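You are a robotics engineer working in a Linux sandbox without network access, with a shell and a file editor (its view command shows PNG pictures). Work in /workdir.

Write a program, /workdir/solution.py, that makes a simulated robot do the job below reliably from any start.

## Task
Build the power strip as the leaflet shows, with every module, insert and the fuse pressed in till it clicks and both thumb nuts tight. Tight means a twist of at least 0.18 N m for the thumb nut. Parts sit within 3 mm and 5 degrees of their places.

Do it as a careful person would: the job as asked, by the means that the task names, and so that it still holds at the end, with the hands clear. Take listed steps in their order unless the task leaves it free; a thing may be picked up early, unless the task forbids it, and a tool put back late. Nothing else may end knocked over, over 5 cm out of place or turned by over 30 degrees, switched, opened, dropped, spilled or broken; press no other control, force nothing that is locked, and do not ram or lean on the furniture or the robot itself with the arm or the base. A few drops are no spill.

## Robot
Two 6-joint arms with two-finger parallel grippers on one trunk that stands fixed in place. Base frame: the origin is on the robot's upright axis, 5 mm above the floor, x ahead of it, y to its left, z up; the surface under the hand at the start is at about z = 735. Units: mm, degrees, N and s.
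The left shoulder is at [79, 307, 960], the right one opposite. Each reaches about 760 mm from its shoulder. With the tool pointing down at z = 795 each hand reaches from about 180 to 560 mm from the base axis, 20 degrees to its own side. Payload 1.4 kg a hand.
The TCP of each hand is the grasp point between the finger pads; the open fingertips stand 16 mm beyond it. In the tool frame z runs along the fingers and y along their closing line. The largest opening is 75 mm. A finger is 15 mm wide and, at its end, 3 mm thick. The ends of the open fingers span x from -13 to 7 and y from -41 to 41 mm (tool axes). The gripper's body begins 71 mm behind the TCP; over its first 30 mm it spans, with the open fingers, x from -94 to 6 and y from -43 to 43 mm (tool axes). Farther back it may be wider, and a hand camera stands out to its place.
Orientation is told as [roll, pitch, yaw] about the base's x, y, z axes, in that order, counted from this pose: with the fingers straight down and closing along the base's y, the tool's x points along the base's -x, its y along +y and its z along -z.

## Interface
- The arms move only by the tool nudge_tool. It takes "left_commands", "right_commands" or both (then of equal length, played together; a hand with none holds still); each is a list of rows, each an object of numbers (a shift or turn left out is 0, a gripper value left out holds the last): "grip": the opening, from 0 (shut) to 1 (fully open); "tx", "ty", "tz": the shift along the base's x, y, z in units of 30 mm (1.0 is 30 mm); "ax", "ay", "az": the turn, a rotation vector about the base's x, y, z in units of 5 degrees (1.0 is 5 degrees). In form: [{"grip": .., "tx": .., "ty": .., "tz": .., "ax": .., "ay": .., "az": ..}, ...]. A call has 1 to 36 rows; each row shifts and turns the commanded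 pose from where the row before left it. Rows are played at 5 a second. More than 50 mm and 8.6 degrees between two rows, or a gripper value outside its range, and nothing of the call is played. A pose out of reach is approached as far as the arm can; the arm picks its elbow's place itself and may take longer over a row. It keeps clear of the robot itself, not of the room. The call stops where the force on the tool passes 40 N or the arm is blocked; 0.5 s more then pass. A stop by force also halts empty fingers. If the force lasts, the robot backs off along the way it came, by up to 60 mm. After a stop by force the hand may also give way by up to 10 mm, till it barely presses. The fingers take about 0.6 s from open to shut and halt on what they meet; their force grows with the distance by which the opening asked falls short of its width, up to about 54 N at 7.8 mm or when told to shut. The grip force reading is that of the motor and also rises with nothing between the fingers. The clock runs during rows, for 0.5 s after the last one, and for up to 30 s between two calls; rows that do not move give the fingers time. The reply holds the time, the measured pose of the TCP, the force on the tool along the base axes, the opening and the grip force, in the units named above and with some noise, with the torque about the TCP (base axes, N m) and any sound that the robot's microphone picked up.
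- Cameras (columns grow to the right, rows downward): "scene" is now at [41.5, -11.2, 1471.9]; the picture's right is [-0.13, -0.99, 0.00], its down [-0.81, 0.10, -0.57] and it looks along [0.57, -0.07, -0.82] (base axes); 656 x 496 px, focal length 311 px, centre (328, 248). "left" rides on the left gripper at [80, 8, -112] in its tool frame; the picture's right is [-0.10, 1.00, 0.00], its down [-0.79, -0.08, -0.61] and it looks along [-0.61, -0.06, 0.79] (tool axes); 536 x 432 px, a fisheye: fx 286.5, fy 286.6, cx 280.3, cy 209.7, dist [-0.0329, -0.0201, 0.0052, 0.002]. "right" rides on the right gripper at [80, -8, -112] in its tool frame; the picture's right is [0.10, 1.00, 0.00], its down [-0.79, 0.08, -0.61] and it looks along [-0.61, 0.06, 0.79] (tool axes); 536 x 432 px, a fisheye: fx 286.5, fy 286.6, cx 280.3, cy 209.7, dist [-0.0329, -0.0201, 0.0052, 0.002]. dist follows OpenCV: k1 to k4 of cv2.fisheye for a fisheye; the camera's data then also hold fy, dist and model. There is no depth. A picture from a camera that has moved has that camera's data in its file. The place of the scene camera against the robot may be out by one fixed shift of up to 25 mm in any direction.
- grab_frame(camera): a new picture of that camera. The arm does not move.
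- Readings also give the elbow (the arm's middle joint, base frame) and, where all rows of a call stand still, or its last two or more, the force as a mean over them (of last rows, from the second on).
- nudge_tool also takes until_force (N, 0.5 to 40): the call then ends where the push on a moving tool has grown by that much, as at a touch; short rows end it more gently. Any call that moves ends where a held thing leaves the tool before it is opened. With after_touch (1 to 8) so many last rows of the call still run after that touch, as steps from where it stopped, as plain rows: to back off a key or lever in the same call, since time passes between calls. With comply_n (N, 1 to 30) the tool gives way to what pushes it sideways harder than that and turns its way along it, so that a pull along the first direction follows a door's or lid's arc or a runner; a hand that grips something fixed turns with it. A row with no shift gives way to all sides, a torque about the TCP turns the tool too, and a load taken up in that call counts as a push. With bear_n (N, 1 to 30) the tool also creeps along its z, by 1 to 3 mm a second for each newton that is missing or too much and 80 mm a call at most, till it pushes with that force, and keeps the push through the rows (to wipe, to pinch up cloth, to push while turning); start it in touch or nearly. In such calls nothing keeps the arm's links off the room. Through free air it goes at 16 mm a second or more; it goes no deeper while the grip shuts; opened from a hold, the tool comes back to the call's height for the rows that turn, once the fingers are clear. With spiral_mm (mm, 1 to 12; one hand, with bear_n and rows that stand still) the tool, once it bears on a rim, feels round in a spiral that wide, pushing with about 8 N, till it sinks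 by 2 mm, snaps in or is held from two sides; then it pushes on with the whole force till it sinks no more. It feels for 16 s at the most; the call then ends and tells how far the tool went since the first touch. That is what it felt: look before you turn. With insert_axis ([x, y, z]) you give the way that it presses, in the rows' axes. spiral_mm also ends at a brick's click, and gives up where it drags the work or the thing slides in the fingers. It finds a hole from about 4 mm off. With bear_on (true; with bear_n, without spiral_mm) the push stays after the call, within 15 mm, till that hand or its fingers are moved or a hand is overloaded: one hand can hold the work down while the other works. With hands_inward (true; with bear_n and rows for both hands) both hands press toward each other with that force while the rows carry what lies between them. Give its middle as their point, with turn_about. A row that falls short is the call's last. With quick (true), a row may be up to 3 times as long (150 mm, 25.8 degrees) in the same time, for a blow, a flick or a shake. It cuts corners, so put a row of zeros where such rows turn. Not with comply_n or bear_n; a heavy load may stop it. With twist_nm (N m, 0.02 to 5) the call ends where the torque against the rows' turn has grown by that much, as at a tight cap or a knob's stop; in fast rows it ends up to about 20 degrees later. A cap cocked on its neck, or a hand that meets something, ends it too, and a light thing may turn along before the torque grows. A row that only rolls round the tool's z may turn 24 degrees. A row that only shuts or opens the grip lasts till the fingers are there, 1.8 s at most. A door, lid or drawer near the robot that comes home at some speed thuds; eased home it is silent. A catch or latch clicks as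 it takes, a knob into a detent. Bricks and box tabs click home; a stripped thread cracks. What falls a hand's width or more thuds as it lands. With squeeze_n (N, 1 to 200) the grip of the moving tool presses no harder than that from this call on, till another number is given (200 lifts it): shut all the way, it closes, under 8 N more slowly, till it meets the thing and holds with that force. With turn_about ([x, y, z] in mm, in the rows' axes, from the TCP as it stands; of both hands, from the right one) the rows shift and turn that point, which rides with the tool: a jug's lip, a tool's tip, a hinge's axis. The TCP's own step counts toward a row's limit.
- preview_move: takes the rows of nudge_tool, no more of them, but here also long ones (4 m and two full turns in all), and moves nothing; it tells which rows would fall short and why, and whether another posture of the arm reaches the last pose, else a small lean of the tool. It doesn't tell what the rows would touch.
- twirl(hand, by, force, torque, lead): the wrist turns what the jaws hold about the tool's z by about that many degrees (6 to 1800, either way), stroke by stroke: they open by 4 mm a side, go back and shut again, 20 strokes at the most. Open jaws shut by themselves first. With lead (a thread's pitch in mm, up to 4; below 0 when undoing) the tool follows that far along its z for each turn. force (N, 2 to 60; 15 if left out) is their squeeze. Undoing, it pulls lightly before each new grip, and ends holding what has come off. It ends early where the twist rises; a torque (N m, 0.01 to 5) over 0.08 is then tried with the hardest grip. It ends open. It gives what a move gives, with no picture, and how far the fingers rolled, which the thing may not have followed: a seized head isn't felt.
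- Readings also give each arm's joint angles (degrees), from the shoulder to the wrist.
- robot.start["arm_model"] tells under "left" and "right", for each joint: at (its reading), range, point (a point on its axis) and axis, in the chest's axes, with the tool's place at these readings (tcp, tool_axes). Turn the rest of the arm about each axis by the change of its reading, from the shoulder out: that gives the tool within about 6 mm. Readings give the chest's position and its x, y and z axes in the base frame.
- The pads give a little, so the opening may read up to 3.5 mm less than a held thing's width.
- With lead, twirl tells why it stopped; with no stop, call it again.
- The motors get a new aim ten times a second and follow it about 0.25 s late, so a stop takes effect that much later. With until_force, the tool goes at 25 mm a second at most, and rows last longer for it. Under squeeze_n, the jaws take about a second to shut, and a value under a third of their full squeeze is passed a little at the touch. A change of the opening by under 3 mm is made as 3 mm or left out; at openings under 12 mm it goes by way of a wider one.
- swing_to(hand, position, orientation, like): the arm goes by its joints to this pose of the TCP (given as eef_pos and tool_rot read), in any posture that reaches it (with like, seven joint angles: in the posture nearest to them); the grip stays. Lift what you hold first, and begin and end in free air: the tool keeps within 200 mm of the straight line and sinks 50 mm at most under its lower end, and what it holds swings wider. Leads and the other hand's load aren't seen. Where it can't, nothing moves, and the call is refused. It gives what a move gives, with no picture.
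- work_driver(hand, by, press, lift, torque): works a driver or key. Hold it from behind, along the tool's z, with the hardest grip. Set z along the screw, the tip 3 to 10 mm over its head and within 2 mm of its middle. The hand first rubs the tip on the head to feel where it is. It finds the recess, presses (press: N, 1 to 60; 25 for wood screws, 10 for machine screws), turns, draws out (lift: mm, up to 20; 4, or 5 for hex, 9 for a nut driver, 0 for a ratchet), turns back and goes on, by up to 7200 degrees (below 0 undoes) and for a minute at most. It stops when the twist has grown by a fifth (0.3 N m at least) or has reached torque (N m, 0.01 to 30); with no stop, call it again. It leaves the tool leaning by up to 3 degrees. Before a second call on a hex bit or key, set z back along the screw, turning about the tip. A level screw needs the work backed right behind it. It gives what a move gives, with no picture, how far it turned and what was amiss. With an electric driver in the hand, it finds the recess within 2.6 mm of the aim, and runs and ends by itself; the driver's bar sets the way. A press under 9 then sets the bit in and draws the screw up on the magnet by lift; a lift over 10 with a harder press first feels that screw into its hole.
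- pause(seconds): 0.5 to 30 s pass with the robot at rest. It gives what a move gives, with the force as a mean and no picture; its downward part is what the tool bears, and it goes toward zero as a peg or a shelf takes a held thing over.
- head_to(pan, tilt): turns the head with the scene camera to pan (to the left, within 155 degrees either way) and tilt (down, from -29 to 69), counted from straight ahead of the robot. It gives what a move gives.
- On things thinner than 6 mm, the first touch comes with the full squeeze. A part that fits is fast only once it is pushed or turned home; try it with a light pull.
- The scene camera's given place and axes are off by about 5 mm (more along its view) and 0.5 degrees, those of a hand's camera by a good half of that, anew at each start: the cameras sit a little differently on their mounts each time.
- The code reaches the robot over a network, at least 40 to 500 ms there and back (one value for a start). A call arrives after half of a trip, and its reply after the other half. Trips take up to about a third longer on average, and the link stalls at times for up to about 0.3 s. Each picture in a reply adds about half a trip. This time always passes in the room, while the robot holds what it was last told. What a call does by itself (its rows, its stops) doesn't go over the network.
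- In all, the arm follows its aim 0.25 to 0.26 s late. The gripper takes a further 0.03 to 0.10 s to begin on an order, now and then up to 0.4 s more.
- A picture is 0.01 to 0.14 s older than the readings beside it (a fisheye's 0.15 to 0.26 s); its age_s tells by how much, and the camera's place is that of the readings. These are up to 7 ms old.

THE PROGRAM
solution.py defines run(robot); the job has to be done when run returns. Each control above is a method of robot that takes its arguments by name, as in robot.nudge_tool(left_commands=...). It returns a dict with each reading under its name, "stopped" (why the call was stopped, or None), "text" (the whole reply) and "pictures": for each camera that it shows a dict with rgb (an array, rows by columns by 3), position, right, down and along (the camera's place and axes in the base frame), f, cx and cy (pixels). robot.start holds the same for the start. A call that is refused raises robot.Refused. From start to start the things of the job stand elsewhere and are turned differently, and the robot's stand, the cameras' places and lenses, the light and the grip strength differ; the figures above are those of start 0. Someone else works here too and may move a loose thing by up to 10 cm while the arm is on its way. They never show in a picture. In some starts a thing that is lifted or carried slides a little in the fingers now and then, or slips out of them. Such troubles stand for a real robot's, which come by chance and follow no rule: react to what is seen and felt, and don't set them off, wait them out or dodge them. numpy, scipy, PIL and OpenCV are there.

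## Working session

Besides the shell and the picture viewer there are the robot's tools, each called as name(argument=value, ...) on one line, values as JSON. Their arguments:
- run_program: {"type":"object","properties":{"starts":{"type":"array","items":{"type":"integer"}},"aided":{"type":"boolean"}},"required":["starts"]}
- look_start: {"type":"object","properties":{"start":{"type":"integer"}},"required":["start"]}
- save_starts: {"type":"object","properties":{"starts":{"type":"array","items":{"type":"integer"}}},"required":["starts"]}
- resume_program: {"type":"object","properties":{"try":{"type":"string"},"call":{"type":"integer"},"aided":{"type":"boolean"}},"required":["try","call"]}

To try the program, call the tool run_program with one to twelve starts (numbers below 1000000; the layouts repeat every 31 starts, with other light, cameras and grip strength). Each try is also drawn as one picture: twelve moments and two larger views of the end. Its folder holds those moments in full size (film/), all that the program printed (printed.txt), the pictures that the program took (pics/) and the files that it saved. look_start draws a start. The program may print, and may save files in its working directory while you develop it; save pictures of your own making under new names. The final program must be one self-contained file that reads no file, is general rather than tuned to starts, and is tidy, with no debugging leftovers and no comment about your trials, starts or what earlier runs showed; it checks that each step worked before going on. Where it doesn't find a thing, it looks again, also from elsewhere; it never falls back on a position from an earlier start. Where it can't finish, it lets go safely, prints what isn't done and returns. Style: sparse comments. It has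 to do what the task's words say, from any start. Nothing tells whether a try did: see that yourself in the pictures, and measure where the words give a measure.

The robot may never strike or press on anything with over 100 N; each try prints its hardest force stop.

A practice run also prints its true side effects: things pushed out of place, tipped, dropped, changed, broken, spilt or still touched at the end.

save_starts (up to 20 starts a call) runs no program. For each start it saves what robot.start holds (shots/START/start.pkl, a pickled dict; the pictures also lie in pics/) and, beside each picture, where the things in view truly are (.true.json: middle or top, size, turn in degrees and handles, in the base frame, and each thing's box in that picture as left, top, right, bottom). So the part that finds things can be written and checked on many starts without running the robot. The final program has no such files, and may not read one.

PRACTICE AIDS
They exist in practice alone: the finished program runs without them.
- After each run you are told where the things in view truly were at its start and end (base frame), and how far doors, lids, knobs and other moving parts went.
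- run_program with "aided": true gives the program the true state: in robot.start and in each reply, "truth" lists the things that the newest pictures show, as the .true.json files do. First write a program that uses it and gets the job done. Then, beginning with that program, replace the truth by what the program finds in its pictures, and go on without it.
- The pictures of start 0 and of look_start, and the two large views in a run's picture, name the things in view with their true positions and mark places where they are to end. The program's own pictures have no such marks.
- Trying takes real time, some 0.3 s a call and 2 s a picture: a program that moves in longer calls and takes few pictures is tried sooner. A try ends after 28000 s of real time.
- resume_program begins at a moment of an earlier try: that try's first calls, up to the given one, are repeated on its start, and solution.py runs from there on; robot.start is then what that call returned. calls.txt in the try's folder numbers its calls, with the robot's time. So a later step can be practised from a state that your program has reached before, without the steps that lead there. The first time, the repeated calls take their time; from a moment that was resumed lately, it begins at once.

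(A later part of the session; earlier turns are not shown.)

```bash
cd /workdir; cat src/g_find.py src/j_scout.py
```

```text
# ---------------------------------------------------------------- finding things

# Ranges of hue, saturation and brightness, with the table as white of brightness 1.
ANY_HUE = (-999, 999)
DARK, PALE = (ANY_HUE, (-1, 0.4), (-1, 0.56)), (ANY_HUE, (-1, 0.2), (0.55, 9))
LOOKS = {
    "channel": DARK, "fuse module": DARK, "nut": DARK, "charger": (ANY_HUE, (-1, 0.3), (0.36, 0.76)),
    "white module": PALE, "cover": PALE, "red module": ((-35, 20), (0.45, 2), (0.25, 9)),
    "data module": ((10, 75), (0.12, 0.55), (0.5, 9)), "end block": ((85, 180), (0.22, 2), (0.15, 9)),
    "blue insert": ((190, 250), (0.38, 2), (0.3, 9)), "yellow insert": ((30, 70), (0.55, 2), (0.45, 9)),
    "fuse": ((0, 40), (0.5, 2), (0.5, 9)),
}
FAINT = {"white module": 0.1, "data module": 0.1, "charger": -0.2}    # these can look much like the table around them
CELL = 2.5
GRID = np.stack(np.meshgrid(np.arange(120, 900, CELL), np.arange(-750, 750, CELL), 0, indexing="ij"), -1)[:, :, 0]


def blur(image, sigma):
    return cv2.GaussianBlur(np.asarray(image, np.float32), (0, 0), sigma)


def opened(mask, width):
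    """The part of a mask on the grid that is at least so wide."""
    disc = cv2.getStructuringElement(cv2.MORPH_ELLIPSE, (int(width / CELL) | 1,) * 2)
    return cv2.morphologyEx(mask.astype(np.uint8), cv2.MORPH_OPEN, disc) > 0


class Search:
    """Looks in one view for things that are not yet known."""

    def __init__(self, belief, view):
        self.belief, self.view = belief, view
        belief.orient(view)
        self.pixels = np.stack(np.meshgrid(*(np.arange(n) for n in view.rgb.shape[1::-1])), -1)
        spots, grey = view.on_plane(self.pixels, belief.table), view.tones[..., 0]
        usable = view.shows(self.pixels, 2) & ~self.covered(view.screens, 9)
        near = usable & (norm(spots[..., :2] - [430, 0], axis=-1) < (700 if view.arm else 260))
        near = near if near.any() else usable.copy()
        near &= grey > 0.6 * np.percentile(grey[near], 95)
        low, high = np.percentile(grey[near], (40, 75))
        tint = blur(view.rgb, 0.7) / np.median(view.rgb[near & (grey >= low) & (grey <= high)], axis=0)
        rough = blur(np.hypot(*np.gradient(np.log(grey + 10))), 0.8)
        calm = rough < 1.2 * np.percentile(rough[near], 30) + 0.017
        plain = (usable & calm & (np.ptp(tint, axis=-1) < 0.12) & (np.abs(tint[..., 1] - 0.95) < 0.33))[..., None]
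        spread = 30 if view.arm else 12
        tint *= (blur(plain, spread)[..., None] + 0.01) / (blur(tint * plain, spread) + 0.01)
        self.hsv = cv2.cvtColor(tint.astype(np.float32), cv2.COLOR_RGB2HSV)
        self.usable, self.plain = usable, plain[..., 0]

    def covered(self, bodies, swell=3):
        """The pixels that show these bodies."""
        coarse = self.pixels[::2, ::2] + 0.5
        owner = cast(bodies, self.view.eye, self.view.rays(coarse).reshape(-1, 3))[3].reshape(coarse.shape[:2])
        mask = cv2.resize((owner >= 0).astype(np.uint8), self.pixels.shape[1::-1], interpolation=cv2.INTER_NEAREST)
        return cv2.dilate(mask, np.ones((swell, swell), np.uint8)) > 0

    def flat(self, image, height):
        """An image laid onto the grid, so high above the table."""
        uv = self.view.project(GRID + (self.belief.table + height) * UP)
        return sample(np.asarray(image, np.float32), uv) * self.view.shows(uv, 1)

    def likeness(self, kind):
        """For each pixel, from 0 to 1, how well it suits a kind of part."""
        low, high = np.array(LOOKS[kind], np.float32).T
        hsv = self.hsv.copy()
        hsv[..., 0] = (hsv[..., 0] + 60) % 360 - 60
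        return np.clip(np.minimum(hsv - low, high - hsv) / [10, 0.08, 0.06] + 0.5, 0, 1).prod(-1) * (1 - self.plain * (LOOKS[kind] is PALE))

    def leads(self, kind, most=5):
        """Likely places (x, y, yaw, score) for a kind of part, the best first."""
        self.belief.orient(self.view)
        length, width, height = extent(kind) * self.belief.scale
        long = length > 100
        level, free = min(height, width) / 2 - 12 * (kind == "channel"), self.usable & ~self.covered(self.belief.bodies(), 5)
        image, seen, plain = (self.flat(mask * free, level) for mask in (self.likeness(kind), 1, self.plain))
        if kind in FAINT:
            image = 0.5 * image + 0.5 * seen * ~opened((plain > 0.5) | (seen < 0.5), 24)
        if long:
            u, v = np.mgrid[-90:91, -90:91] * CELL
            yaws, responses = np.arange(0, 180, 3), []
            for c, s in zip(np.cos(np.radians(yaws)), np.sin(np.radians(yaws))):
                outside = np.maximum(np.abs(c * u + s * v) - length / 2, np.abs(c * v - s * u) - width / 2 - 3)
                core, ring = (outside < 0) & (outside > -20), (outside > 4) & (outside < 16)
                responses.append(cv2.filter2D(image, -1, core / core.sum() - ring / ring.sum()))
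            response, yaw = np.max(responses, 0), yaws[np.argmax(responses, 0)]
        else:
            sigma = 0.5 * (length * width * height) ** (1 / 3) / CELL
            (xx, xy), (_, yy) = (np.gradient(slope) for slope in np.gradient(blur(image, sigma) * -sigma ** 2))
            response, yaw = (xx + yy) / 2 - np.hypot((xx - yy) / 2, xy), 0 * xx
            response *= np.clip(5 * (blur(plain, 22) + 0.02) / (blur(seen, 22) + 0.03) - 0.5, 0, 1)
        response /= 1 + (norm(GRID - [430, 0, 0], axis=-1) / (400 if long else 900)) ** 2
        response *= np.hypot(GRID[..., 0] - 60, np.abs(GRID[..., 1]) - 300) < 790
        peaks = (response == ndimage.maximum_filter(response, int(width / CELL) + 4)) & (response > 0.05)
        found = np.c_[GRID[peaks][:, :2], yaw[peaks], response[peaks]]
        return found[np.argsort(-found[:, 3])[:most]]

    def best_fit(self, body, others, poses, span=0):
        """Tries a body at all these poses, each slid by up to span; gives the fit that explains most edges."""
        prior = stiffness([8, 8, 0.5, 0.3, 0.3, 15] if self.view.arm else [15, 15, 4, 0.2, 0.2, 5])
        if span:
            swept = sorted((sweep(self.view, body.at(pose), span, others) for pose in poses), key=lambda found: -found[1])
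            poses = [pose for pose, _ in swept[:4]]
        return max((refine(self.view, body.at(pose), prior, others) for pose in poses), key=lambda fit: fit.merit)

    def match(self, kind, poses, span=0):
        """The best fit of a part at one of these poses or their lookalikes, with its colouring."""
        belief = self.belief
        body, others = Body(SHAPES[kind], None, belief.scale), belief.bodies()
        poses = lookalikes(kind, belief.scale, self.best_fit(body, others, poses, span).pose)
        fit = self.best_fit(body, others, [resting(kind, belief.scale, pose, belief.table) for pose in poses])
        fit.colour = self.colouring(kind, fit.pose) if fit.share > 0.5 else 0
        return fit

    def identify(self, kind, lead, rest):
        """The best fit of a part that lies near a lead in this way."""
        length, width, _ = extent(kind)
        if length > 100:
            ways = [shift(x, 0, 0) @ turn(2, yaw) for x in (-44, 0, 44) for yaw in (-2, 0, 2)]
        else:
            ways = turn(2, range(0, 180 if kind not in ROUND else 360 if abs(rest[2, 2]) < 0.9 else 1, 12))
        span = 5 + width / 3 + 12 * (kind in FAINT)
        return self.match(kind, shift(*lead[:2], self.belief.table) @ turn(2, lead[2]) @ ways @ rest, span)

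    def convinces(self, kind, fit, least):
        """Whether a fit has this share of its edges and the right colour, and no other module's face fits there better."""
        corners = apply(fit.pose, Body(SHAPES[kind], None, self.belief.scale).corners())
        if fit.share < least - 0.12 * (kind == "cover") or fit.colour < FAINT.get(kind, 0.3):
            return False
        for other in set(MODULES) - {kind} if kind in MODULES and fit.pose[2, 2] > 0.9 else ():
            rival = self.match(other, [fit.pose])
            if rival.share - fit.share > 0.1 * (fit.colour - rival.colour) + 0.3 * (1 - rival.count / fit.count):
                return False
        return self.view.shows(self.view.project(corners)).mean() > 0.85

    def colouring(self, kind, pose):
        """How much more a part's colour shows inside its outline than just around it."""
        body = Body(SHAPES[kind][:1 if kind == "fuse" else None], pose, self.belief.scale)
        free, like = self.usable & ~self.covered(self.belief.bodies()), self.likeness(kind)
        inside = self.covered([body], 1)
        away = ndimage.distance_transform_edt(~inside)
        inner, outer = like[inside & free], like[(away > 2) & (away < 7) & free]
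        return inner.sum() / (len(inner) + 1) - outer.sum() / (len(outer) + 1)

    def leaflet(self, channel):
        """The pose of the leaflet, which stands somewhere behind the channel."""
        yaw = wrap(bearing(channel[:3, 0]) + 90, 180) - 90
        poses = [shift(channel[:3, 3]) @ turn(2, yaw) @ shift(x, y, 0) @ turn(2, skew) @ turn(0, LEAFLET_LEAN)
                 for x in (-120, 0, 120) for y in (100, 220) for skew in range(-20, 21, 4)]
        return self.best_fit(Body(SHAPES["leaflet"], None), self.belief.bodies(), poses, 65)

    def ground(self):
        """The cells of the grid that this view shows as bare table, as something unknown, and at all."""
        away = GRID + self.belief.table * UP - self.view.eye
        shown = (self.flat(self.usable, 0) > 0.9) & (norm(away[..., :2], axis=-1) < -1.5 * away[..., 2])
        free = shown & (self.flat(self.covered(self.belief.bodies(), 11), 0) < 0.1)
        bare = opened((self.flat(self.plain, 0) > 0.5) | ~free, 12)
        return free & bare, free & ~bare, shown


# ---------------------------------------------------------------- surveying the table

KIT = {"cover": 1, "fuse module": 1, "white module": 2, "red module": 1, "charger": 1, "data module": 1,
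       "end block": 2, "fuse": 1, "blue insert": 1, "yellow insert": 1, "nut": 2}


class Scout(Rig):
    """Finds the channel, the parts and what else lies about, and finds them again when they have moved."""

    def survey(self):
        belief = self.belief
        search = self.find_channel()
        leaflet = search.leaflet(belief.pose(self.channel)).pose
        belief.put(Part("leaflet"), None, raised(leaflet, belief.table - leaflet[2, 3]), 3 * LYING)
        belief.measure(search.view, belief.parts[-1], 0.5)
        for arm in self.arms:
            self.calibrate(arm)
        searches = [self.overview()]
        belief.measure(searches[0].view, self.channel, 0.6)
        for kind, count in KIT.items():
            with contextlib.suppress(Trouble):
                while len(self.known(kind)) < count:
                    self.seek(kind, searches)
        belief.orient(searches[0].view)
        bare, strange, shown = np.any([search.ground() for search in searches], axis=0)
        unfit = ~bare & (strange | ~shown)
        feet = [apply(body.pose, body.bounds() * np.array([1, 0, 0]))[:, :2] for body in belief.bodies()]
        sides = ConvexHull(np.concatenate(feet)).equations
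        among = (GRID[..., :2] @ sides[:, :2].T + sides[:, 2]).max(-1) < 15    # only between the parts is there table for sure
        self.ground[:] = np.where(among & ~opened(unfit, 7), Relief.BARE, Relief.VOID)
        self.ground[opened(unfit & ~opened(unfit, 110), 12)] = Relief.CLUTTER

    def known(self, kind):
        return [part for part in self.belief.parts if part.kind == kind]

    def clutter(self, place, radius):
        """The cells so near a place that are taken to hold something that isn't part of the kit."""
        return (self.ground == Relief.CLUTTER) & (norm(GRID[..., :2] - place[:2], axis=-1) < radius)

    def overview(self, pan=0):
        for arm in self.arms:
            self.park(arm)
        self.robot.head_to(pan=pan, tilt=55)
        return Search(self.belief, self.picture())

    def find_channel(self):
        belief = self.belief
        for pan in (0, 20, -20):
            search = self.overview(pan)
            for lead in search.leads("channel"):
                fit = search.identify("channel", lead, np.eye(4))
                belief.put(self.channel, None, resting("channel", 1, fit.pose, belief.table), 5 * LYING)
                if fit.colour > 0.3 and belief.measure(search.view, self.channel, 0.65).good:
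                    return search
                belief.forget(self.channel)
        raise Trouble("the channel isn't in sight")

    def check_channel(self):
        """Follows the channel if it has been moved."""
        belief, search = self.belief, self.overview()
        if not belief.measure(search.view, self.channel, 0.6).good:
            body, others = belief.assembly(self.channel)
            poses = [shift(x, y, 0) @ body.pose @ turn(2, yaw) for x in (-80, 0, 80) for y in (-80, 0, 80) for yaw in range(-30, 31, 3)]
            fit = search.best_fit(body, others, poses, 45)
            if fit.share > 0.55:
                belief.put(self.channel, None, resting("channel", 1, fit.pose, belief.table), LYING)

    def calibrate(self, arm):
        """Learns an arm's flaws by looking at the whole channel, then at its nearer half, from several sides."""
        tried, found = [], 0
        for attempt in range(16):
            channel = self.belief.pose(self.channel)
            along = np.linspace(-190 if found < 3 else 0, 190, 7) * np.sign(channel[1, 0]) * arm.side
            with contextlib.suppress(Trouble):
                view = self.peer(apply(channel, np.outer(along, [1, 0, 0])), 330 - 15 * found, tried, [arm], OPEN - 8 * found)
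                self.belief.measure(view, Part("fingers", np.eye(4), arm), 0.7)
                if self.belief.anchor(view, self.channel, 0.72).good:
                    found += 1
                    if found < 3:
                        self.belief.review(view, self.channel)
                elif (attempt - found) % 3 == 1:
                    self.check_channel()
            if found == 7:
                return
        if found < 4:
            raise Trouble(f"the {arm.name} hand doesn't see the channel")

    def peer(self, points, distance, tried, arms=None, gap=OPEN, directions=(-UP,)):
        """Takes a picture of some points with the hand that has the best view."""
        ways = [(*self.viewpoint(arm, points, distance, tried, directions), arm) for arm in arms or self.arms]
        tool, cost, arm = min(ways, key=lambda way: way[1] + 0.5 * (way[2] in self.parked))
        if cost == np.inf:
            raise Trouble(f"no hand can look at {np.round(np.mean(points, axis=0))}")
        tried.append(tool)
        self.travel(arm, tool, gap=gap, rest=4)
        return self.picture(arm)

    def lookouts(self, kind, searches):
        """Where to look for a part: where it last was, at the leads from the head's camera, then all over."""
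        if kind in self.traces:
            yield from [np.r_[self.traces.pop(kind)[:2], 90]] * 2
        for pan in (0, 25, -25):
            scene = searches[0] if searches and not searches[0].view.arm and not pan else self.overview(pan)
            leads = scene.leads(kind, 4 if pan else 6)
            seen = [any(search.view.arm and norm(search.view.eye[:2] - lead[:2]) < 100 for search in searches) for lead in leads]
            yield from leads[np.argsort(seen, kind="stable")][:2 if pan else 4]
        yield from ((x, y, 90) for y in range(-550, 551, 220) for x in (240, 450, 660))

    def seek(self, kind, searches):
        """Looks about till it has found one more part of a kind."""
        count, tried = len(self.known(kind)), []
        for x, y, yaw, *_ in self.lookouts(kind, searches):
            spine = np.outer(np.linspace(-0.5, 0.5, 7), [extent(kind)[0], 0, 0])
            points = apply(shift(x, y, self.belief.table + 15) @ turn(2, yaw), spine)
            with contextlib.suppress(Trouble):
                view = self.peer(points, 310 if kind == "cover" else 250, tried)
                self.belief.anchor(view, self.channel)
                searches.append(self.notice(view, kind, np.array([x, y, yaw, 0])))
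            if len(self.known(kind)) > count:
                return self.known(kind)[-1]
            del tried[:-1]
        raise Trouble(f"the {kind} isn't to be found")

    def notice(self, view, wanted, hunch):
        """Takes note of the missing parts that a view shows.

        The wanted kind is also tried at a hunch, and on all its faces; but amid clutter any box would pass for a lying module."""
        belief, search = self.belief, Search(self.belief, view)
        for kind, count in KIT.items():
            for lead in [*search.leads(kind, 3), *[hunch] * (kind == wanted)] if len(self.known(kind)) < count else ():
                if len(self.known(kind)) == count or norm(np.r_[lead[:2], belief.table] - view.eye) > 400:
                    continue
                ways = rests(kind, belief.scale)
                fit = search.identify(kind, lead, ways.pop(int(extent(kind).argmax() == 2)))
                if kind == wanted and fit.share < 0.85 and not (kind in MODULES and self.clutter(lead, 12).sum() > 30):
                    rivals = [search.identify(kind, lead, rest) for rest in ways]
                    fit = max([fit] + [rival for rival in rivals if rival.share > fit.share + 0.08], key=lambda fit: fit.merit)
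                if search.convinces(kind, fit, 0.77 if kind == wanted else 0.82):
                    part = Part(kind, unsure=fit.pose[2, 2] < 0.9 or kind in self.fallen)
                    belief.put(part, None, resting(kind, belief.scale, fit.pose, belief.table), LYING)
                    belief.measure(view, part, 0.6)
        return search

    def lose(self, part):
        self.traces[part.kind] = self.belief.pose(part)[:3, 3]
        self.belief.forget(part)

    def confirm(self, view, part):
        """Makes sure that a loose part lies as it is thought to, or else forgets it."""
        belief = self.belief
        belief.anchor(view, self.channel)
        good, pose = belief.verify(view, part).good, belief.pose(part)
        if pose[2, 3] < resting(part.kind, belief.scale, pose, belief.table + 4)[2, 3]:
            part.unsure &= belief.review(view, part) < 4
            good = good or belief.verify(view, part).good
        if not good:
            self.lose(part)
            raise Trouble(f"the {part.kind} isn't where it should be")

    def inspect(self, part):
        """Looks at a part from its ends till it is clear which way round it lies."""
        tried, pose = [], self.belief.pose(part)
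        axis = pose[:3, 2 if abs(pose[2, 2]) < 0.9 else 0]
        directions = unit([axis - 1.1 * UP, -axis - 1.1 * UP])
        while part.unsure and len(tried) < 3:
            self.confirm(self.peer([middle_of(part.kind, self.belief.scale, pose)], 200, tried, directions=directions), part)
            directions = unit([-np.sign(tried[-1][:3, :3] @ SIGHT @ axis) * axis - 1.1 * UP])
        part.unsure = False
```

```bash
cd /workdir; export OMP_NUM_THREADS=1; cat dev/ov.py; cat dev/lib.py; grep "charger module', [0-9][0-9]\?)" runs/044_start44/ident.txt
```

```text
# ov.py RUN_S z x0,y0,x1,y1|- call[r] ... 
import sys; sys.path.insert(0,'/workdir/dev')
from lib import *
ims=[]; z=float(sys.argv[2]); c=None if sys.argv[3]=='-' else tuple(map(int,sys.argv[3].split(',')))
for n in sys.argv[4:]:
    r=sys.argv[1]
    if '/' in n: r,n=n.split('/')
    v,bs=logview(r,int(n.rstrip('r'))); ims.append(overlay(v,[] if n[-1]=='r' else bs,z=z,crop=c,text=n))
mont(ims,max(1,min(len(ims),1650//ims[0].shape[1])))
import glob,pickle,sys,time
def load(upto='z'):
    src=''.join(open(f).read() for f in sorted(glob.glob('/workdir/src/*.py')) if f.split('/')[-1][0]<=upto)
    import os; t='/tmp/_sol%d'%os.getpid(); open(t,'w').write(src); os.replace(t,'/tmp/_sol.py'); sys.path.insert(0,'/tmp')
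load()
from _sol import *
np.set_printoptions(precision=2,suppress=True,linewidth=160)
def overlay(view,bodies,others=(),z=2,crop=None,text=''):
    im=cv2.resize((255*(view.rgb/255.)**0.7).astype('uint8'),None,fx=z,fy=z,interpolation=cv2.INTER_CUBIC)
    U=[]
    for b in bodies:
        o=Outline(view,b,[x for x in bodies if x is not b]+list(others))
        if len(o.points)==0: continue
        uv,ac,gap,cl=o.match(view,b.pose,2); U.append(uv)
        for p,g,c in zip(uv,gap/o.slack*.9,cl):
            cv2.circle(im,tuple(np.round(((p+.5)*z-.5)*16).astype(int)),14,(0,255,0) if c>.3 and abs(g)<.9 else (255,0,0),-1,cv2.LINE_AA,4)
    if isinstance(crop,int):
        c=(U[0].min(0)+U[0].max(0))/2 if U else view.centre; h,w=view.rgb.shape[:2]
        x0=int(np.clip(c[0]-crop/2,0,w-crop));y0=int(np.clip(c[1]-crop/2,0,h-crop)); crop=(x0,y0,x0+crop,y0+crop)
    if crop: im=im[int(crop[1]*z):int(crop[1]*z)+int((crop[3]-crop[1])*z),int(crop[0]*z):int(crop[0]*z)+int((crop[2]-crop[0])*z)]
    if view.dist is not None: im=im[::-1,::-1]
    im=im.copy(); cv2.putText(im,text,(3,14),0,.45,(255,255,0),1)
    return im
def mont(ims,cols,out='/tmp/a.png'):
    h=max(i.shape[0] for i in ims);w=max(i.shape[1] for i in ims)
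    ims=[np.pad(i,((0,h-i.shape[0]),(0,w-i.shape[1]),(0,0))) for i in ims]
    while len(ims)%cols: ims.append(ims[0]*0)
    cv2.imwrite(out,np.vstack([np.hstack(ims[i:i+cols]) for i in range(0,len(ims),cols)])[...,::-1])
def toolpose(l,h):
    T=shift(l[h+'_eef_pos']); T[:3,:3]=Rotation.from_euler('xyz',l[h+'_tool_rot'],degrees=True).as_matrix()@np.diag([-1.,1,-1]); return T
def oldlog(n):
    L=pickle.load(open(glob.glob(f'/workdir/runs/{n:03d}_*/log.pkl')[0],'rb')); return L[0] if isinstance(L,tuple) else L
def rundir(r): r=str(r); return glob.glob(f'/workdir/runs/{int(r.split("_")[0]):03d}_start{r.split("_")[1] if "_" in r else "*"}')[0]
def getview(d,n,arms):
    D=pickle.load(open(f'{d}/v/{n}.pkl','rb')); D['pic']['rgb']=cv2.imdecode(D['pic']['rgb'],1); a=None
    if D['pic']['arm']: nm,q,aim=D['pic']['arm']; a=arms[nm=='right']; a.q,a.aim,a.gap=q,aim,D['gap']
    return View(D['pic'],a),D
def views(d): return sorted(int(f.split('/')[-1][:-4]) for f in glob.glob(d+'/v/*.pkl'))
def fresh(d):
    class R: start=pickle.load(open(d+'/start.pkl','rb'))
    return Rig(R)
def logview(run,n,arms=None):
    D=pickle.load(open(f'{rundir(run)}/v/{n}.pkl','rb')); D['pic']['rgb']=cv2.imdecode(D['pic']['rgb'],1); v=View(D['pic']); bs=[]
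    if D['ms']:
        k,P,S,v.pose,tool,others=D['ms'][-1]; v.screens=[Body(finger_solids(D['gap']),tool)] if D['gap'] is not None else []; v.tool=tool
        for k,P in [(k,P)]+others:
            if k in SHAPES: bs.append(Body(SHAPES[k],P,1 if k in UNSCALED else S)); bs[-1].kind=k
    return v,bs
def state(name):
    import _sol,types
    m=types.ModuleType('built'); m.__dict__.update(_sol.__dict__); sys.modules['built']=m
    r,c=name.split('/'); return pickle.load(open(f'{rundir(r)}/c{c}.pkl','rb'))[0]
58 charger 0.16 0.66 -0.13 n112 rest0 [579.0 146.4 762.4] ('charger module', 11)
58 charger 0.00 0.66 -0.13 n112 rest0 [579.0 146.4 762.4] ('charger module', 11)
116 charger 0.12 0.68 0.12 n75 rest0 [579.8 145.8 761.9] ('charger module', 12)
118 charger 0.12 0.54 -0.43 n104 rest0 [578.2 146.1 762.0] ('charger module', 10)
```

```bash
cd /workdir; cat src/a_geom.py src/b_shapes.py src/c_parts.py src/d_vision.py
```

```text
"""Builds the modular power strip with two soft arms, guided by fitting part models to the pictures."""
import contextlib
import itertools
from dataclasses import dataclass

import cv2
import numpy as np
from scipy import ndimage
from scipy.linalg import block_diag
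from scipy.spatial import ConvexHull
from scipy.spatial.transform import Rotation

# ---------------------------------------------------------------- geometry (mm, degrees, 4x4 poses)

UP = np.array([0.0, 0.0, 1.0])
norm = np.linalg.norm


def unit(v):
    v = np.asarray(v, float)
    return v / np.maximum(norm(v, axis=-1, keepdims=True), 1e-12)


def shift(*p):
    p = np.asarray(p[0] if len(p) == 1 else p, float)
    T = np.zeros(p.shape[:-1] + (4, 4)) + np.eye(4)
    T[..., :3, 3] = p
    return T


def turn(axis, angle):
    c, s = np.cos(np.radians(angle)), np.sin(np.radians(angle))
    i, j = (axis + 1) % 3, (axis + 2) % 3
    T = np.zeros(np.shape(angle) + (4, 4)) + np.eye(4)
    T[..., i, i], T[..., i, j], T[..., j, i], T[..., j, j] = c, -s, s, c
    return T


def inv(T):
    out = np.eye(4)
    out[:3, :3] = T[:3, :3].T
    out[:3, 3] = -T[:3, :3].T @ T[:3, 3]
    return out


def apply(T, points):
    return np.asarray(points, float) @ T[:3, :3].T + T[:3, 3]


def moved(T, step, about=None):
    """T shifted by step[:3] and turned by the rotation vector step[3:] about a point, by default its origin."""
    about = T[:3, 3] if about is None else about
    R = Rotation.from_rotvec(step[3:6], degrees=True).as_matrix()
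    out = np.eye(4)
    out[:3, :3] = R @ T[:3, :3]
    out[:3, 3] = R @ (T[:3, 3] - about) + about + step[:3]
    return out


def offset(A, B):
    """The step that takes pose A to pose B."""
    spin = Rotation.from_matrix(B[:3, :3] @ A[:3, :3].T).as_rotvec(degrees=True)
    return np.r_[B[:3, 3] - A[:3, 3], spin]


def carried(J, origin, point):
    """Turns the derivatives of a pose at its origin into those at a point that rides with it."""
    return np.r_[J[:3] + np.radians(np.cross(J[3:], point - origin, axis=0)), J[3:]]


def raised(T, height):
    return shift(0, 0, height) @ T


def angle(a, b):
    return np.degrees(np.arccos(np.clip(unit(a) @ unit(b), -1, 1)))


def bearing(v):
    return np.degrees(np.arctan2(v[1], v[0]))


def wrap(a, period=360):
    return (a + period / 2) % period - period / 2


# ---------------------------------------------------------------- shapes

# Rough colours under a light in which the table is grey 130. None: the brightness can't be foreseen.
PAINT = {
    "table": (130, 130, 130), "black": (36, 36, 38), "hole": (14, 14, 14), "dark": (48, 48, 50),
    "copper": (150, 90, 45), "stripe": (135, 115, 25), "white": (150, 150, 152), "red": (140, 35, 35),
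    "grey": (82, 85, 92), "beige": (145, 130, 105), "label": (45, 40, 80), "green": (35, 85, 50),
    "blue": (35, 70, 135), "yellow": (155, 120, 20), "orange": (160, 72, 15), "cream": (145, 142, 128),
    "slot": (25, 35, 60), "finger": (40, 40, 40), "metal": None,
}
PAINT_NAMES = list(PAINT)
PAINT_RGB = np.array([PAINT[name] or (130, 130, 135) for name in PAINT_NAMES], float)
FINGER, METAL = PAINT_NAMES.index("finger"), PAINT_NAMES.index("metal")


class Solid:
    """A convex body: half-spaces, at most one cylinder along z, and the holes cut from it."""

    def __init__(self, paint, planes, lines, corners, tube=None, holes=()):
        self.paint = PAINT_NAMES.index(paint)
        self.planes, self.lines, self.corners = np.array(planes, float), lines, np.array(corners, float)
        self.tube, self.holes = tube, holes
        self.middle = (self.corners.min(0) + self.corners.max(0)) / 2
        self.radius = norm(self.corners - self.middle, axis=1).max()

    def span(self, origin, rays):
        """Where the rays enter and leave, with the surface normals there."""
        normals = self.planes[:, :3]
        slope = rays @ normals.T
        slope[np.abs(slope) < 1e-9] = 1e-9
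        t = (self.planes[:, 3] - normals @ origin) / slope
        enter, leave = np.where(slope < 0, t, -np.inf), np.where(slope > 0, t, np.inf)
        t0, t1, n0, n1 = enter.max(1), leave.min(1), normals[enter.argmax(1)], normals[leave.argmin(1)]
        if self.tube:
            o, r = origin[:2] - self.tube[:2], self.tube[2]
            a, b = (rays[:, :2] ** 2).sum(1) + 1e-12, rays[:, :2] @ o
            square = b * b - a * (o @ o - r * r)
            root = np.sqrt(np.maximum(square, 0))
            for sign, ends, faces in ((-1, t0, n0), (1, t1, n1)):
                wall = (-b + sign * root) / a
                use = sign * wall < sign * ends
                ends[use] = wall[use]
                faces[use] = np.c_[(o + rays[use, :2] * wall[use, None]) / r, np.zeros(use.sum())]
            t1[square < 0] = -np.inf
        return t0, t1, n0, n1

    def hit(self, origin, rays):
        t, far, normal, _ = self.span(origin, rays)
        paint = np.full(len(rays), self.paint)
        for hole in self.holes:
            h0, h1, _, wall = hole.span(origin, rays)
            inside = (h0 <= t + 1e-3) & (t <= h1)
            t[inside], normal[inside], paint[inside] = h1[inside], -wall[inside], hole.paint
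        t[(t > far - 1e-4) | (t < 0)] = np.inf
        return t, normal, paint

    def edges(self, eye, spacing):
        """Points and tangents along all edges and, as seen from the eye, the outline."""
        lines, found = list(self.lines), []
        if self.tube:
            x, y, r = self.tube
            heights = self.corners[:, 2].min(), self.corners[:, 2].max()
            a = np.linspace(0, 2 * np.pi, max(12, int(2 * np.pi * r / spacing)), endpoint=False)
            for z in heights:
                found.append(np.c_[x + r * np.cos(a), y + r * np.sin(a), z + 0 * a, -np.sin(a), np.cos(a), 0 * a])
            away = np.hypot(eye[0] - x, eye[1] - y)
            for side in (-1, 1) if away > r else ():
                a = np.arctan2(eye[1] - y, eye[0] - x) + side * np.arccos(r / away)
                lines.append([np.array([x + r * np.cos(a), y + r * np.sin(a), z]) for z in heights])
        for a, b in lines:
            n = int(norm(b - a) / spacing + 0.3)
            if n:
                found.append(np.c_[a + np.outer((np.arange(n) + 0.5) / n, b - a), np.tile(unit(b - a), (n, 1))])
        for hole in self.holes:
            found += hole.edges(eye, spacing)
        return found


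def box(paint, length, width, z0, z1, x=0.0, y=0.0, holes=()):
    lo, hi = np.array([x - length / 2, y - width / 2, z0]), np.array([x + length / 2, y + width / 2, z1])
    corners = np.array(list(itertools.product(*zip(lo, hi))))
    lines = [(a, b) for a, b in itertools.combinations(corners, 2) if (a != b).sum() == 1]
    if z1 - z0 < 0.5:
        lines = [(a, b) for a, b in lines if a[2] == b[2] == z1]
    return Solid(paint, np.c_[np.r_[np.eye(3), -np.eye(3)], np.r_[hi, -lo]], lines, corners, holes=holes)


def rod(paint, diameter, z0, z1, x=0.0, y=0.0, holes=()):
    r = diameter / 2
    corners = list(itertools.product((x - r, x + r), (y - r, y + r), (z0, z1)))
    return Solid(paint, [(0, 0, 1, z1), (0, 0, -1, -z0)], [], corners, (x, y, r), holes)


def wedge(paint, corners, lines=()):
    corners = np.array(corners, float)
    planes = np.unique(ConvexHull(corners).equations.round(5), axis=0) * [1, 1, 1, -1]
    return Solid(paint, planes, [(corners[i], corners[j]) for i, j in lines], corners)


@dataclass
class Body:
    """Solids drawn at nominal size, with the scale and pose that they have in the room, and the bodies fixed to them."""
    solids: list
    pose: np.ndarray
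    scale: float = 1.0
    riders: tuple = ()

    def at(self, pose):
        return Body(self.solids, pose, self.scale, [rider.at(pose @ inv(self.pose) @ rider.pose) for rider in self.riders])

    def edges(self, eye, spacing):
        points, tangents = [], []
        for body in (self, *self.riders):
            local, seen_from = inv(self.pose) @ body.pose, apply(inv(body.pose), eye) / body.scale
            found = np.concatenate([e for solid in body.solids for e in solid.edges(seen_from, spacing / body.scale)])
            points.append(apply(local, found[:, :3] * body.scale))
            tangents.append(found[:, 3:] @ local[:3, :3].T)
        return np.concatenate(points), np.concatenate(tangents)

    def corners(self):
        return np.concatenate([solid.corners for solid in self.solids]) * self.scale

    def bounds(self):
        return self.corners().min(0), self.corners().max(0)


def cast(bodies, eye, rays):
    """Distance, normal, paint and body index of what each ray meets first; else the table."""
    n = len(rays)
    depth, normal, paint, owner = np.full(n, np.inf), np.tile(UP, (n, 1)), np.zeros(n, int), np.full(n, -1)
    for index, body in enumerate(piece for body in bodies for piece in (body, *body.riders)):
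        origin, local = (eye - body.pose[:3, 3]) @ body.pose[:3, :3] / body.scale, rays @ body.pose[:3, :3]
        for solid in body.solids:
            to = solid.middle - origin
            near = np.flatnonzero(to @ to - np.maximum(local @ to, 0) ** 2 < solid.radius ** 2)
            if len(near):
                t, faces, paints = solid.hit(origin, local[near])
                first = t * body.scale < depth[near]
                i = near[first]
                depth[i], paint[i], owner[i] = t[first] * body.scale, paints[first], index
                normal[i] = faces[first] @ body.pose[:3, :3].T
    return depth, normal, paint, owner


# ---------------------------------------------------------------- the kit, at nominal size
# Each part has its origin under its middle. On the strip x runs from the fuse to the data module,
# and the yellow stripe lies towards -y.

FLOOR, WALL_TOP, STUD_TOP, STUD_X, BAY = 6.0, 19.4, 55.6, 162.0, 48.0
MODULE_H, BLOCK_H, INSERT_H, NUT_H, COVER_H = 36.0, 30.0, 29.0, 15.0, 20.7
PLATE, PLATE_LENGTH, POCKET_X = 4.0, 35.5, 11.15


def module(paint, *holes):
    return [box(paint, 47, 45, 11, MODULE_H, holes=holes), box(paint, 44.8, 44.9, 0, 11)]


def mains(paint):
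    return module(paint, rod(paint, 38.7, 20, MODULE_H)) + [rod("hole", 4.9, 20, 20.1, x=x) for x in (-9.6, 9.6)]


def insert(paint):
    return [box(paint, 14.6, 16.6, 0, INSERT_H, holes=[box("hole", 12, 8.8, 20, INSERT_H)])]


def drawing(x, y, slant):
    corners = [(x + u, y + v + slant * u, z) for z in (0.1, 0) for u, v in ((-59, -12), (59, -12), (59, 12), (-59, 12))]
    return wedge("dark", corners, [(0, 1), (1, 2), (2, 3), (3, 0)])


SHAPES = {
    "channel": [box("black", 368, 75.7, 2.1, FLOOR), box("stripe", 352.7, 7.2, FLOOR, FLOOR + 0.1, y=-32.4)]
    + [box("black", 1.9, 46.4, FLOOR, 14.1, x=k * BAY) for k in range(-3, 4)]
    + [solid for s in (-1, 1) for solid in (
        box("black", 360, 2.45, FLOOR, WALL_TOP, y=24.4 * s), box("copper", 287, 4.25, FLOOR, FLOOR + 0.1, y=9 * s),
        rod("metal", 5, FLOOR, 41, x=STUD_X * s), rod("metal", 6, 41, STUD_TOP, x=STUD_X * s))],
    "cover": [solid for s in (-1, 1) for solid in (
        box("metal", 360, 2.2, 0, COVER_H, y=24.9 * s),
        box("metal", PLATE_LENGTH, 47.6, COVER_H - PLATE, COVER_H, x=162.25 * s,
            holes=[rod("hole", 6.9, COVER_H - PLATE, COVER_H, x=STUD_X * s)]))],
    "fuse module": module("dark", rod("hole", 12.6, 16, MODULE_H)),
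    "white module": mains("white"),
    "red module": mains("red"),
    "charger": module("grey") + [box("slot", 12.6, 4.8, MODULE_H, MODULE_H + 0.1, y=y) for y in (-9.1, 9.1)],
    "data module": module("beige", *(box("beige", 15.4, 17.4, 20, MODULE_H, x=POCKET_X * s) for s in (-1, 1)))
    + [box("label", 38.6, 7, MODULE_H, MODULE_H + 0.2, y=-16.1)],
    "end block": [box("green", 30, 45, 0, BLOCK_H, holes=[rod("hole", 6.8, 0, BLOCK_H)])],
    "blue insert": insert("blue"),
    "yellow insert": insert("yellow"),
    "fuse": [rod("orange", 17.5, 20.3, 31.4), rod("cream", 12, 5.1, 20.3), rod("metal", 11.4, 0.4, 5.1)],
    "nut": [rod("dark", 24.9, 5, NUT_H, holes=[rod("dark", 6, 5, NUT_H)]), rod("dark", 13, 0, 5)],
    "leaflet": [box("metal", 420, 300, -4, 0, y=159), drawing(135.5, 71.5, 0), drawing(0, 78, -0.25),
                drawing(-134, 197, -0.25), rod("dark", 22, 0, 0.1, x=-121, y=133)],
}
UNSCALED, ROUND = ("fingers", "leaflet"), ("fuse", "nut")
MODULES = ("fuse module", "white module", "red module", "white module", "charger", "data module")
LEAFLET_LEAN = 60


def extent(kind):
    return np.ptp(Body(SHAPES[kind], None).corners(), axis=0)


def twins(kind):
    """The turns that leave a part as it is."""
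    return turn(2, np.arange(0, 360, 15 if kind in ROUND else 360 if kind in ("data module", "channel") else 180))


def rests(kind, scale):
    """The ways in which a part can lie with its middle over the origin: upright, on its sides, upside down."""
    if kind in ("channel", "cover"):
        return [np.eye(4)]
    sides = [turn(1, 81 if kind == "fuse" else 90)] + ([] if kind in ROUND else [turn(0, 90), turn(1, -90), turn(0, -90)])
    tilts = [np.eye(4), *sides, turn(1, 180)][:3 if kind == "end block" else None]
    corners = Body(SHAPES[kind], None, scale).corners()
    poses = [tilt @ shift(0, 0, -extent(kind)[2] * scale / 2) for tilt in tilts]
    return [raised(pose, -apply(pose, corners)[:, 2].min()) for pose in poses]


def resting(kind, scale, pose, level):
    """The nearest pose in which a part lies on a level surface."""
    poses = [pose]
    if kind == "end block":     # it is the same either way up
        poses = [*pose @ twins(kind), *pose @ shift(0, 0, BLOCK_H * scale) @ turn(1, 180) @ twins(kind)]
    pose, rest = max(itertools.product(poses, rests(kind, scale)), key=lambda pair: round(pair[0][2, :3] @ pair[1][2, :3], 3))
    stand = pose @ inv(rest)
    return shift(*stand[:2, 3], level) @ turn(2, bearing(stand[:3, 0])) @ rest


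def lookalikes(kind, scale, pose, overturned=False):
    """A part's pose, then the others that it is easily mistaken for."""
    size, middle = extent(kind), shift(0, 0, extent(kind)[2] * scale / 2)
    if kind == "cover":
        return pose @ shift(np.outer([0, -1, 1], [PLATE_LENGTH * scale, 0, 0]))
    flips = turn(1, (0, 90 if kind == "end block" else 180))[:1 + (overturned or pose[2, 2] < 0.9)]
    spins = turn(2, np.arange(0, 360 / len(twins(kind)), 90 if np.ptp(size[:2]) < 3 else 180))
    return pose @ middle @ (flips[:, None] @ spins).reshape(-1, 4, 4) @ inv(middle)


def middle_of(kind, scale, pose):
    return apply(pose, extent(kind)[2] * scale / 2 * UP)


def finger_solids(gap):
    """The gripper as its own camera sees it, in the tool frame."""
    tip = [(7, 0, 16), (7, 2.5, 16), (-5, 0, 16), (-5, 2.5, 16), (7, 0.3, -9), (7, 7, -9), (-26, 0.3, -9), (-26, 7, -9)]
    root = tip[4:] + [(7, 27, -51), (7, 27, -71), (7, 3, -71), (-60, 1, -49), (-94, 1, -62), (-94, 27, -62), (-94, 1, -71)]
    solids = [wedge("finger", list(itertools.product((-94, 8), (-45, 45), (-200, -63))))]
    for s in (-1, 1):
        for corners, lines in ((tip, [(0, 1), (0, 2), (1, 5), (2, 6)]), (root, [])):
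            solids.append(wedge("finger", [(x, s * (gap / 2 + y), z) for x, y, z in corners], lines))
    return solids


# ---------------------------------------------------------------- vision

OPPONENT = np.array([[0.33, 0.34, 0.33], [0.6, -0.6, 0.0], [0.3, 0.3, -0.6]], np.float32)


def sample(image, uv):
    flat = np.nan_to_num(uv.reshape(-1, 2), nan=-9).astype(np.float32)
    padded = np.resize(flat, (len(flat) // 1024 + 1, 1024, 2))
    out = cv2.remap(image, padded, None, cv2.INTER_LINEAR, borderMode=cv2.BORDER_REPLICATE)
    return out.reshape((-1,) + image.shape[2:])[:len(flat)].reshape(uv.shape[:-1] + image.shape[2:])


class View:
    """A picture with its lens, the camera's pose and the bodies known to stand in the way."""

    def __init__(self, picture, arm=None):
        self.rgb = np.asarray(picture["rgb"], np.float32)
        self.focal = np.array([picture["f"], picture.get("fy", picture["f"])])
        self.centre = np.array([picture["cx"], picture["cy"]]) - 0.5
        self.dist = picture.get("dist")
        self.arm, self.screens = arm, []
        self.pose = self.given = self.given_pose(picture)
        self.tones = cv2.GaussianBlur(self.rgb @ OPPONENT.T, (0, 0), 0.7)

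    @staticmethod
    def given_pose(picture):
        pose = shift(picture["position"])
        pose[:3, :3] = Rotation.from_matrix(np.c_[picture["right"], picture["down"], picture["along"]]).as_matrix()
        return pose

    @property
    def eye(self):
        return self.pose[:3, 3]

    def bend(self, theta):
        return 1 + np.polyval(np.r_[self.dist[::-1], 0], theta * theta)

    def project(self, points):
        p = apply(inv(self.pose), points)
        if self.dist is None:
            return p[..., :2] / np.maximum(p[..., 2:], 1) * self.focal + self.centre
        r = np.hypot(p[..., 0], p[..., 1]) + 1e-9
        theta = np.minimum(np.arctan2(r, p[..., 2]), 1.5)
        return p[..., :2] * (theta * self.bend(theta) / r)[..., None] * self.focal + self.centre

    def rays(self, uv):
        p = (np.asarray(uv, float) - self.centre) / self.focal
        r = norm(p, axis=-1, keepdims=True) + 1e-9
        theta = np.arctan(r)
        for _ in range(0 if self.dist is None else 6):
            theta = r / self.bend(theta)
        return np.concatenate([p / r * np.sin(theta), np.cos(theta)], -1) @ self.pose[:3, :3].T

    def on_plane(self, uv, z):
        rays = self.rays(uv)
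        return self.eye + rays * (z - self.eye[2]) / np.minimum(rays[..., 2:], -1e-3)

    def shows(self, uv, border=5):
        inside = ((uv > border) & (uv < np.array(self.rgb.shape[1::-1]) - 1 - border)).all(-1)
        if self.dist is not None:
            inside &= norm((uv - self.centre) / self.focal, axis=-1) < 0.99 - border / self.focal[0]
        return inside


class Outline:
    """The edges of a body that a view should show, with the step of colour expected across each."""

    def __init__(self, view, body, others=(), pitch=3.0):
        lo, hi = body.bounds()
        nearest = np.clip(apply(inv(body.pose), view.eye), lo, hi)
        distance = norm(apply(body.pose, nearest) - view.eye) + 15
        spacing = pitch * distance / view.focal[0]
        points, tangents = body.edges(view.eye, spacing)
        uv, across = self.lay(view, body.pose, points, tangents)
        apart = norm(view.project(apply(body.pose, points + spacing * tangents)) - uv, axis=1) / pitch
        keep = view.shows(uv) & (np.diff(np.cumsum(np.minimum(1.3 * apart, 1)) // 1, prepend=0) > 0)
        points, tangents, uv, across = points[keep], tangents[keep], uv[keep], across[keep]
        reach = norm(apply(body.pose, points) - view.eye, axis=1)
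        steps = np.array([0, -0.4, 0.4, -2.0, 2.0, -5.0, 5.0])
        rays = view.rays(uv + steps[:, None, None] * across).reshape(-1, 3)
        depth, normal, paint, owner = (a.reshape((7, len(uv)) + a.shape[1:])
                                       for a in cast([body, *others, *view.screens], view.eye, rays))
        depth = np.minimum(depth, 1e4)
        tone = PAINT_RGB[paint] * (0.8 + 0.2 * normal[..., 2:]) @ OPPONENT.T

        def differ(i, j):
            return (paint[i] != paint[j]) | ((normal[i] * normal[j]).sum(1) < 0.7)

        step, wide = tone[2] - tone[1], tone[4] - tone[3]
        strong = np.minimum(norm(wide, axis=1), norm(step, axis=1)) > 0.165 * (tone[1] + tone[2])[:, 0]
        shaded = (paint[1] == paint[2]) & (paint[1] != METAL) & (np.abs(normal[1, :, 2] - normal[2, :, 2]) > 0.7)
        shaded &= reach > 210    # nearer things lie in the hand's shadow
        cliff = np.abs(depth[1] - depth[2]) > 0.08 * reach
        keep = (depth[0] > reach - 0.6) & (differ(1, 2) | cliff) & ~((paint == FINGER) & (owner > 0)).any(0)
        keep &= norm(tone[3] - tone[1], axis=1) + norm(tone[4] - tone[2], axis=1) < 0.7 * norm(step, axis=1) + 8
        keep &= strong | ~(differ(1, 3) | differ(2, 4))
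        self.points, self.tangents = points[keep], tangents[keep]
        self.expected = (unit(step) * (strong | shaded)[:, None])[keep]
        self.faintest = np.where(strong, 2.0, 1.0)[keep]
        self.weight = np.where(strong, 1.0, 0.45)[keep]
        if body.solids is SHAPES["cover"]:      # its long rails don't tell where it ends
            self.weight *= np.where(np.abs(self.tangents[:, 0]) < 0.99, 2.5, 0.8)
        self.slack = np.hypot(0.8, 0.45 * view.focal[0] / reach)[keep]

    @staticmethod
    def lay(view, pose, points, tangents):
        uv = view.project(apply(pose, points))
        along = unit(view.project(apply(pose, points + 0.2 * tangents)) - uv)
        return uv, along[..., ::-1] * [1, -1]

    def profile(self, view, uv, across, steps):
        """Edge strength (about 1 is the faintest that counts) at so many pixels beside each point."""
        spots = uv[:, None] + steps[:, None] * across[:, None]
        along, d = across[:, None, ::-1] * [1.2, -1.2], 0.7 * across[:, None]
        before, after = (sum(sample(view.tones, spots + k * along + s * d) for k in (-1, 0, 1)) / 3 for s in (-1, 1))
        strength = norm(after - before, axis=-1)
        agreement = ((after - before) * self.expected[:, None]).sum(-1)
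        known = self.expected.any(1)[:, None]
        strength = np.where(known, np.clip(2 * agreement, 0, strength), strength)
        level = (after + before)[..., 0].mean(1, keepdims=True) / 2
        return strength / ((1.2 + 0.008 * level) * self.faintest[:, None])

    def match(self, view, pose, radius):
        """For each point: its place and normal in the picture, how far off the edge is, and how clear."""
        uv, across = self.lay(view, pose, self.points, self.tangents)
        steps = np.arange(-radius - 0.5, radius + 0.51, 0.5)
        s = self.profile(view, uv, across, steps)
        a, b, c = s[:, :-2], s[:, 1:-1], s[:, 2:]
        merit = np.where((b >= a) & (b > c), b / (b + 3), 0) * np.exp(-0.6 * (steps[1:-1] / radius) ** 2)
        i, j = np.arange(len(uv)), merit.argmax(1)
        a, b, c = a[i, j], b[i, j], c[i, j]
        gap = steps[j + 1] + 0.25 * (a - c) / np.minimum(a - 2 * b + c, -1e-6)
        clear = np.where(merit[i, j] > 0, np.clip(b - 0.6, 0, 1.2) / 1.2, 0)
        return uv, across, np.where(clear > 0, gap, 0), clear


@dataclass
class Fit:
    pose: np.ndarray
    expected: float = 0.0       # how many edge points should show
    count: float = 0.0          # how many were found
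    info: np.ndarray = None     # inverse covariance of a step of the pose, from the picture alone
    good: bool = False
    colour: float = 0.0

    @property
    def share(self):
        return self.count / max(self.expected, 12)

    @property
    def merit(self):
        return self.count - 0.7 * (self.expected - self.count)


def stiffness(sigmas, axes=None):
    """Inverse covariance of a step, from deviations along and about the given axes."""
    B = np.kron(np.eye(2), np.eye(3) if axes is None else axes[:3, :3])
    return B @ np.diag(1 / np.square(np.asarray(sigmas, float))) @ B.T


def refine(view, body, prior, others=(), radii=(5, 3, 2), anchor=None):
    """Moves a body until its edges lie on those of the picture; the prior ties it to the anchor pose."""
    pose, anchor = body.pose, body.pose if anchor is None else anchor
    fit = Fit(pose)
    for radius in radii:
        outline = Outline(view, body.at(pose), others)
        if len(outline.points) < 6:
            return Fit(pose)
        trust = min(1.0, 30 / outline.weight.sum())
        for _ in range(2):
            uv, across, gap, clear = outline.match(view, pose, radius)
            goal = uv + across * gap[:, None]
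            for tolerance in (0.5 * radius, 0.3 * radius, 0.2 * radius):
                world = apply(pose, outline.points)
                here = view.project(world)
                miss = ((goal - here) * across).sum(1)
                pull = np.stack([((view.project(world + 0.1 * e) - here) * across).sum(1) * 10 for e in np.eye(3)], 1)
                J = np.c_[pull, np.radians(np.cross(world - pose[:3, 3], pull))]
                w = trust * outline.weight * clear / (1 + (miss / tolerance) ** 2) ** 2
                info = J.T @ (J * w[:, None])
                pose = moved(pose, np.linalg.solve(info + prior, J.T @ (w * miss) + prior @ offset(pose, anchor)))
        fit = Fit(pose, outline.weight.sum(), outline.weight @ (clear * (np.abs(miss) < outline.slack)), info)
    return fit


def sweep(view, body, span, others=(), heights=(0,), turns=(0,), grain=2.2):
    """Slides a body over a square of places, in steps of so many pixels; gives the best pose and its score."""
    outline = Outline(view, body, others, pitch=4.0)
    if len(outline.points) < 8:
        return body.pose, 0.0
    pick = np.linspace(0, len(outline.points) - 1, min(len(outline.points), 120)).astype(int)
    expected, weight, known = outline.expected[pick], outline.weight[pick], outline.expected[pick].any(1)
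    middle = np.median(apply(body.pose, outline.points[pick]), axis=0)
    step = max(grain * norm(middle - view.eye) / view.focal[0], span / 14)
    line = np.arange(-int(span / step), int(span / step) + 1) * step
    shifts = np.array([(x, y, z) for x in line for y in line for z in heights], np.float32)
    reach = 0.8 * step * view.focal[0] / norm(middle - view.eye)
    best = body.pose, 0.0
    for a in turns:
        pose = moved(body.pose, np.array([0, 0, 0, 0, 0, a]), middle)
        _, across = outline.lay(view, pose, outline.points[pick], outline.tangents[pick])
        uv = view.project(apply(pose, outline.points[pick]) + shifts[:, None])
        before, after = sample(view.tones, uv - reach * across), sample(view.tones, uv + reach * across)
        strength = norm(after - before, axis=-1)
        strength = np.where(known, np.clip(2 * ((after - before) * expected).sum(-1), 0, strength), strength)
        strength /= (3 + 0.012 * (after + before)[..., 0]) * outline.faintest[pick] ** 1.6
        score = (strength ** 2 / (1 + strength ** 2) * view.shows(uv, 3)) @ weight / weight.sum()
        if score.max() > best[1]:
            best = shift(shifts[score.argmax()]) @ pose, score.max()
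    return best


def locate(view, body, spread, others):
    """The best fit of a body whose pose is known with this covariance."""
    outline = Outline(view, body, others)
    if outline.weight.sum() < 8:
        return Fit(body.pose)
    middle = np.median(apply(body.pose, outline.points), axis=0)
    lever = carried(np.eye(6), body.pose[:3, 3], middle)
    doubt = np.sqrt(np.diag(lever @ spread @ lever.T))
    pixels = doubt[:3].max() * view.focal[0] / norm(middle - view.eye)

    def from_(start, radii):
        return refine(view, body.at(start), np.linalg.inv(spread), others, radii, body.pose)

    fits = [from_(body.pose, (5, 3, 2) if pixels > 1.2 else (3, 2))]
    if pixels > 2.5 and fits[0].share < 0.9:
        heights, turns = (np.array([0, -1.5, 1.5])[:1 + 2 * (d > small)] * d for d, small in ((doubt[2], 4), (doubt[5], 1)))
        fits.append(from_(sweep(view, body, 3 * doubt[:3].max(), others, heights, turns)[0], (7, 5, 3, 2)))
        for hop in np.random.default_rng(0).multivariate_normal(np.zeros(6), spread, 2 + 4 * (pixels > 6)):
            best = max(fits, key=lambda fit: fit.merit)
            fits.append(from_(moved(best.pose, hop * min(3 / pixels, 0.7)), (7, 4, 3, 2)))
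    return max(fits, key=lambda fit: fit.merit)
```

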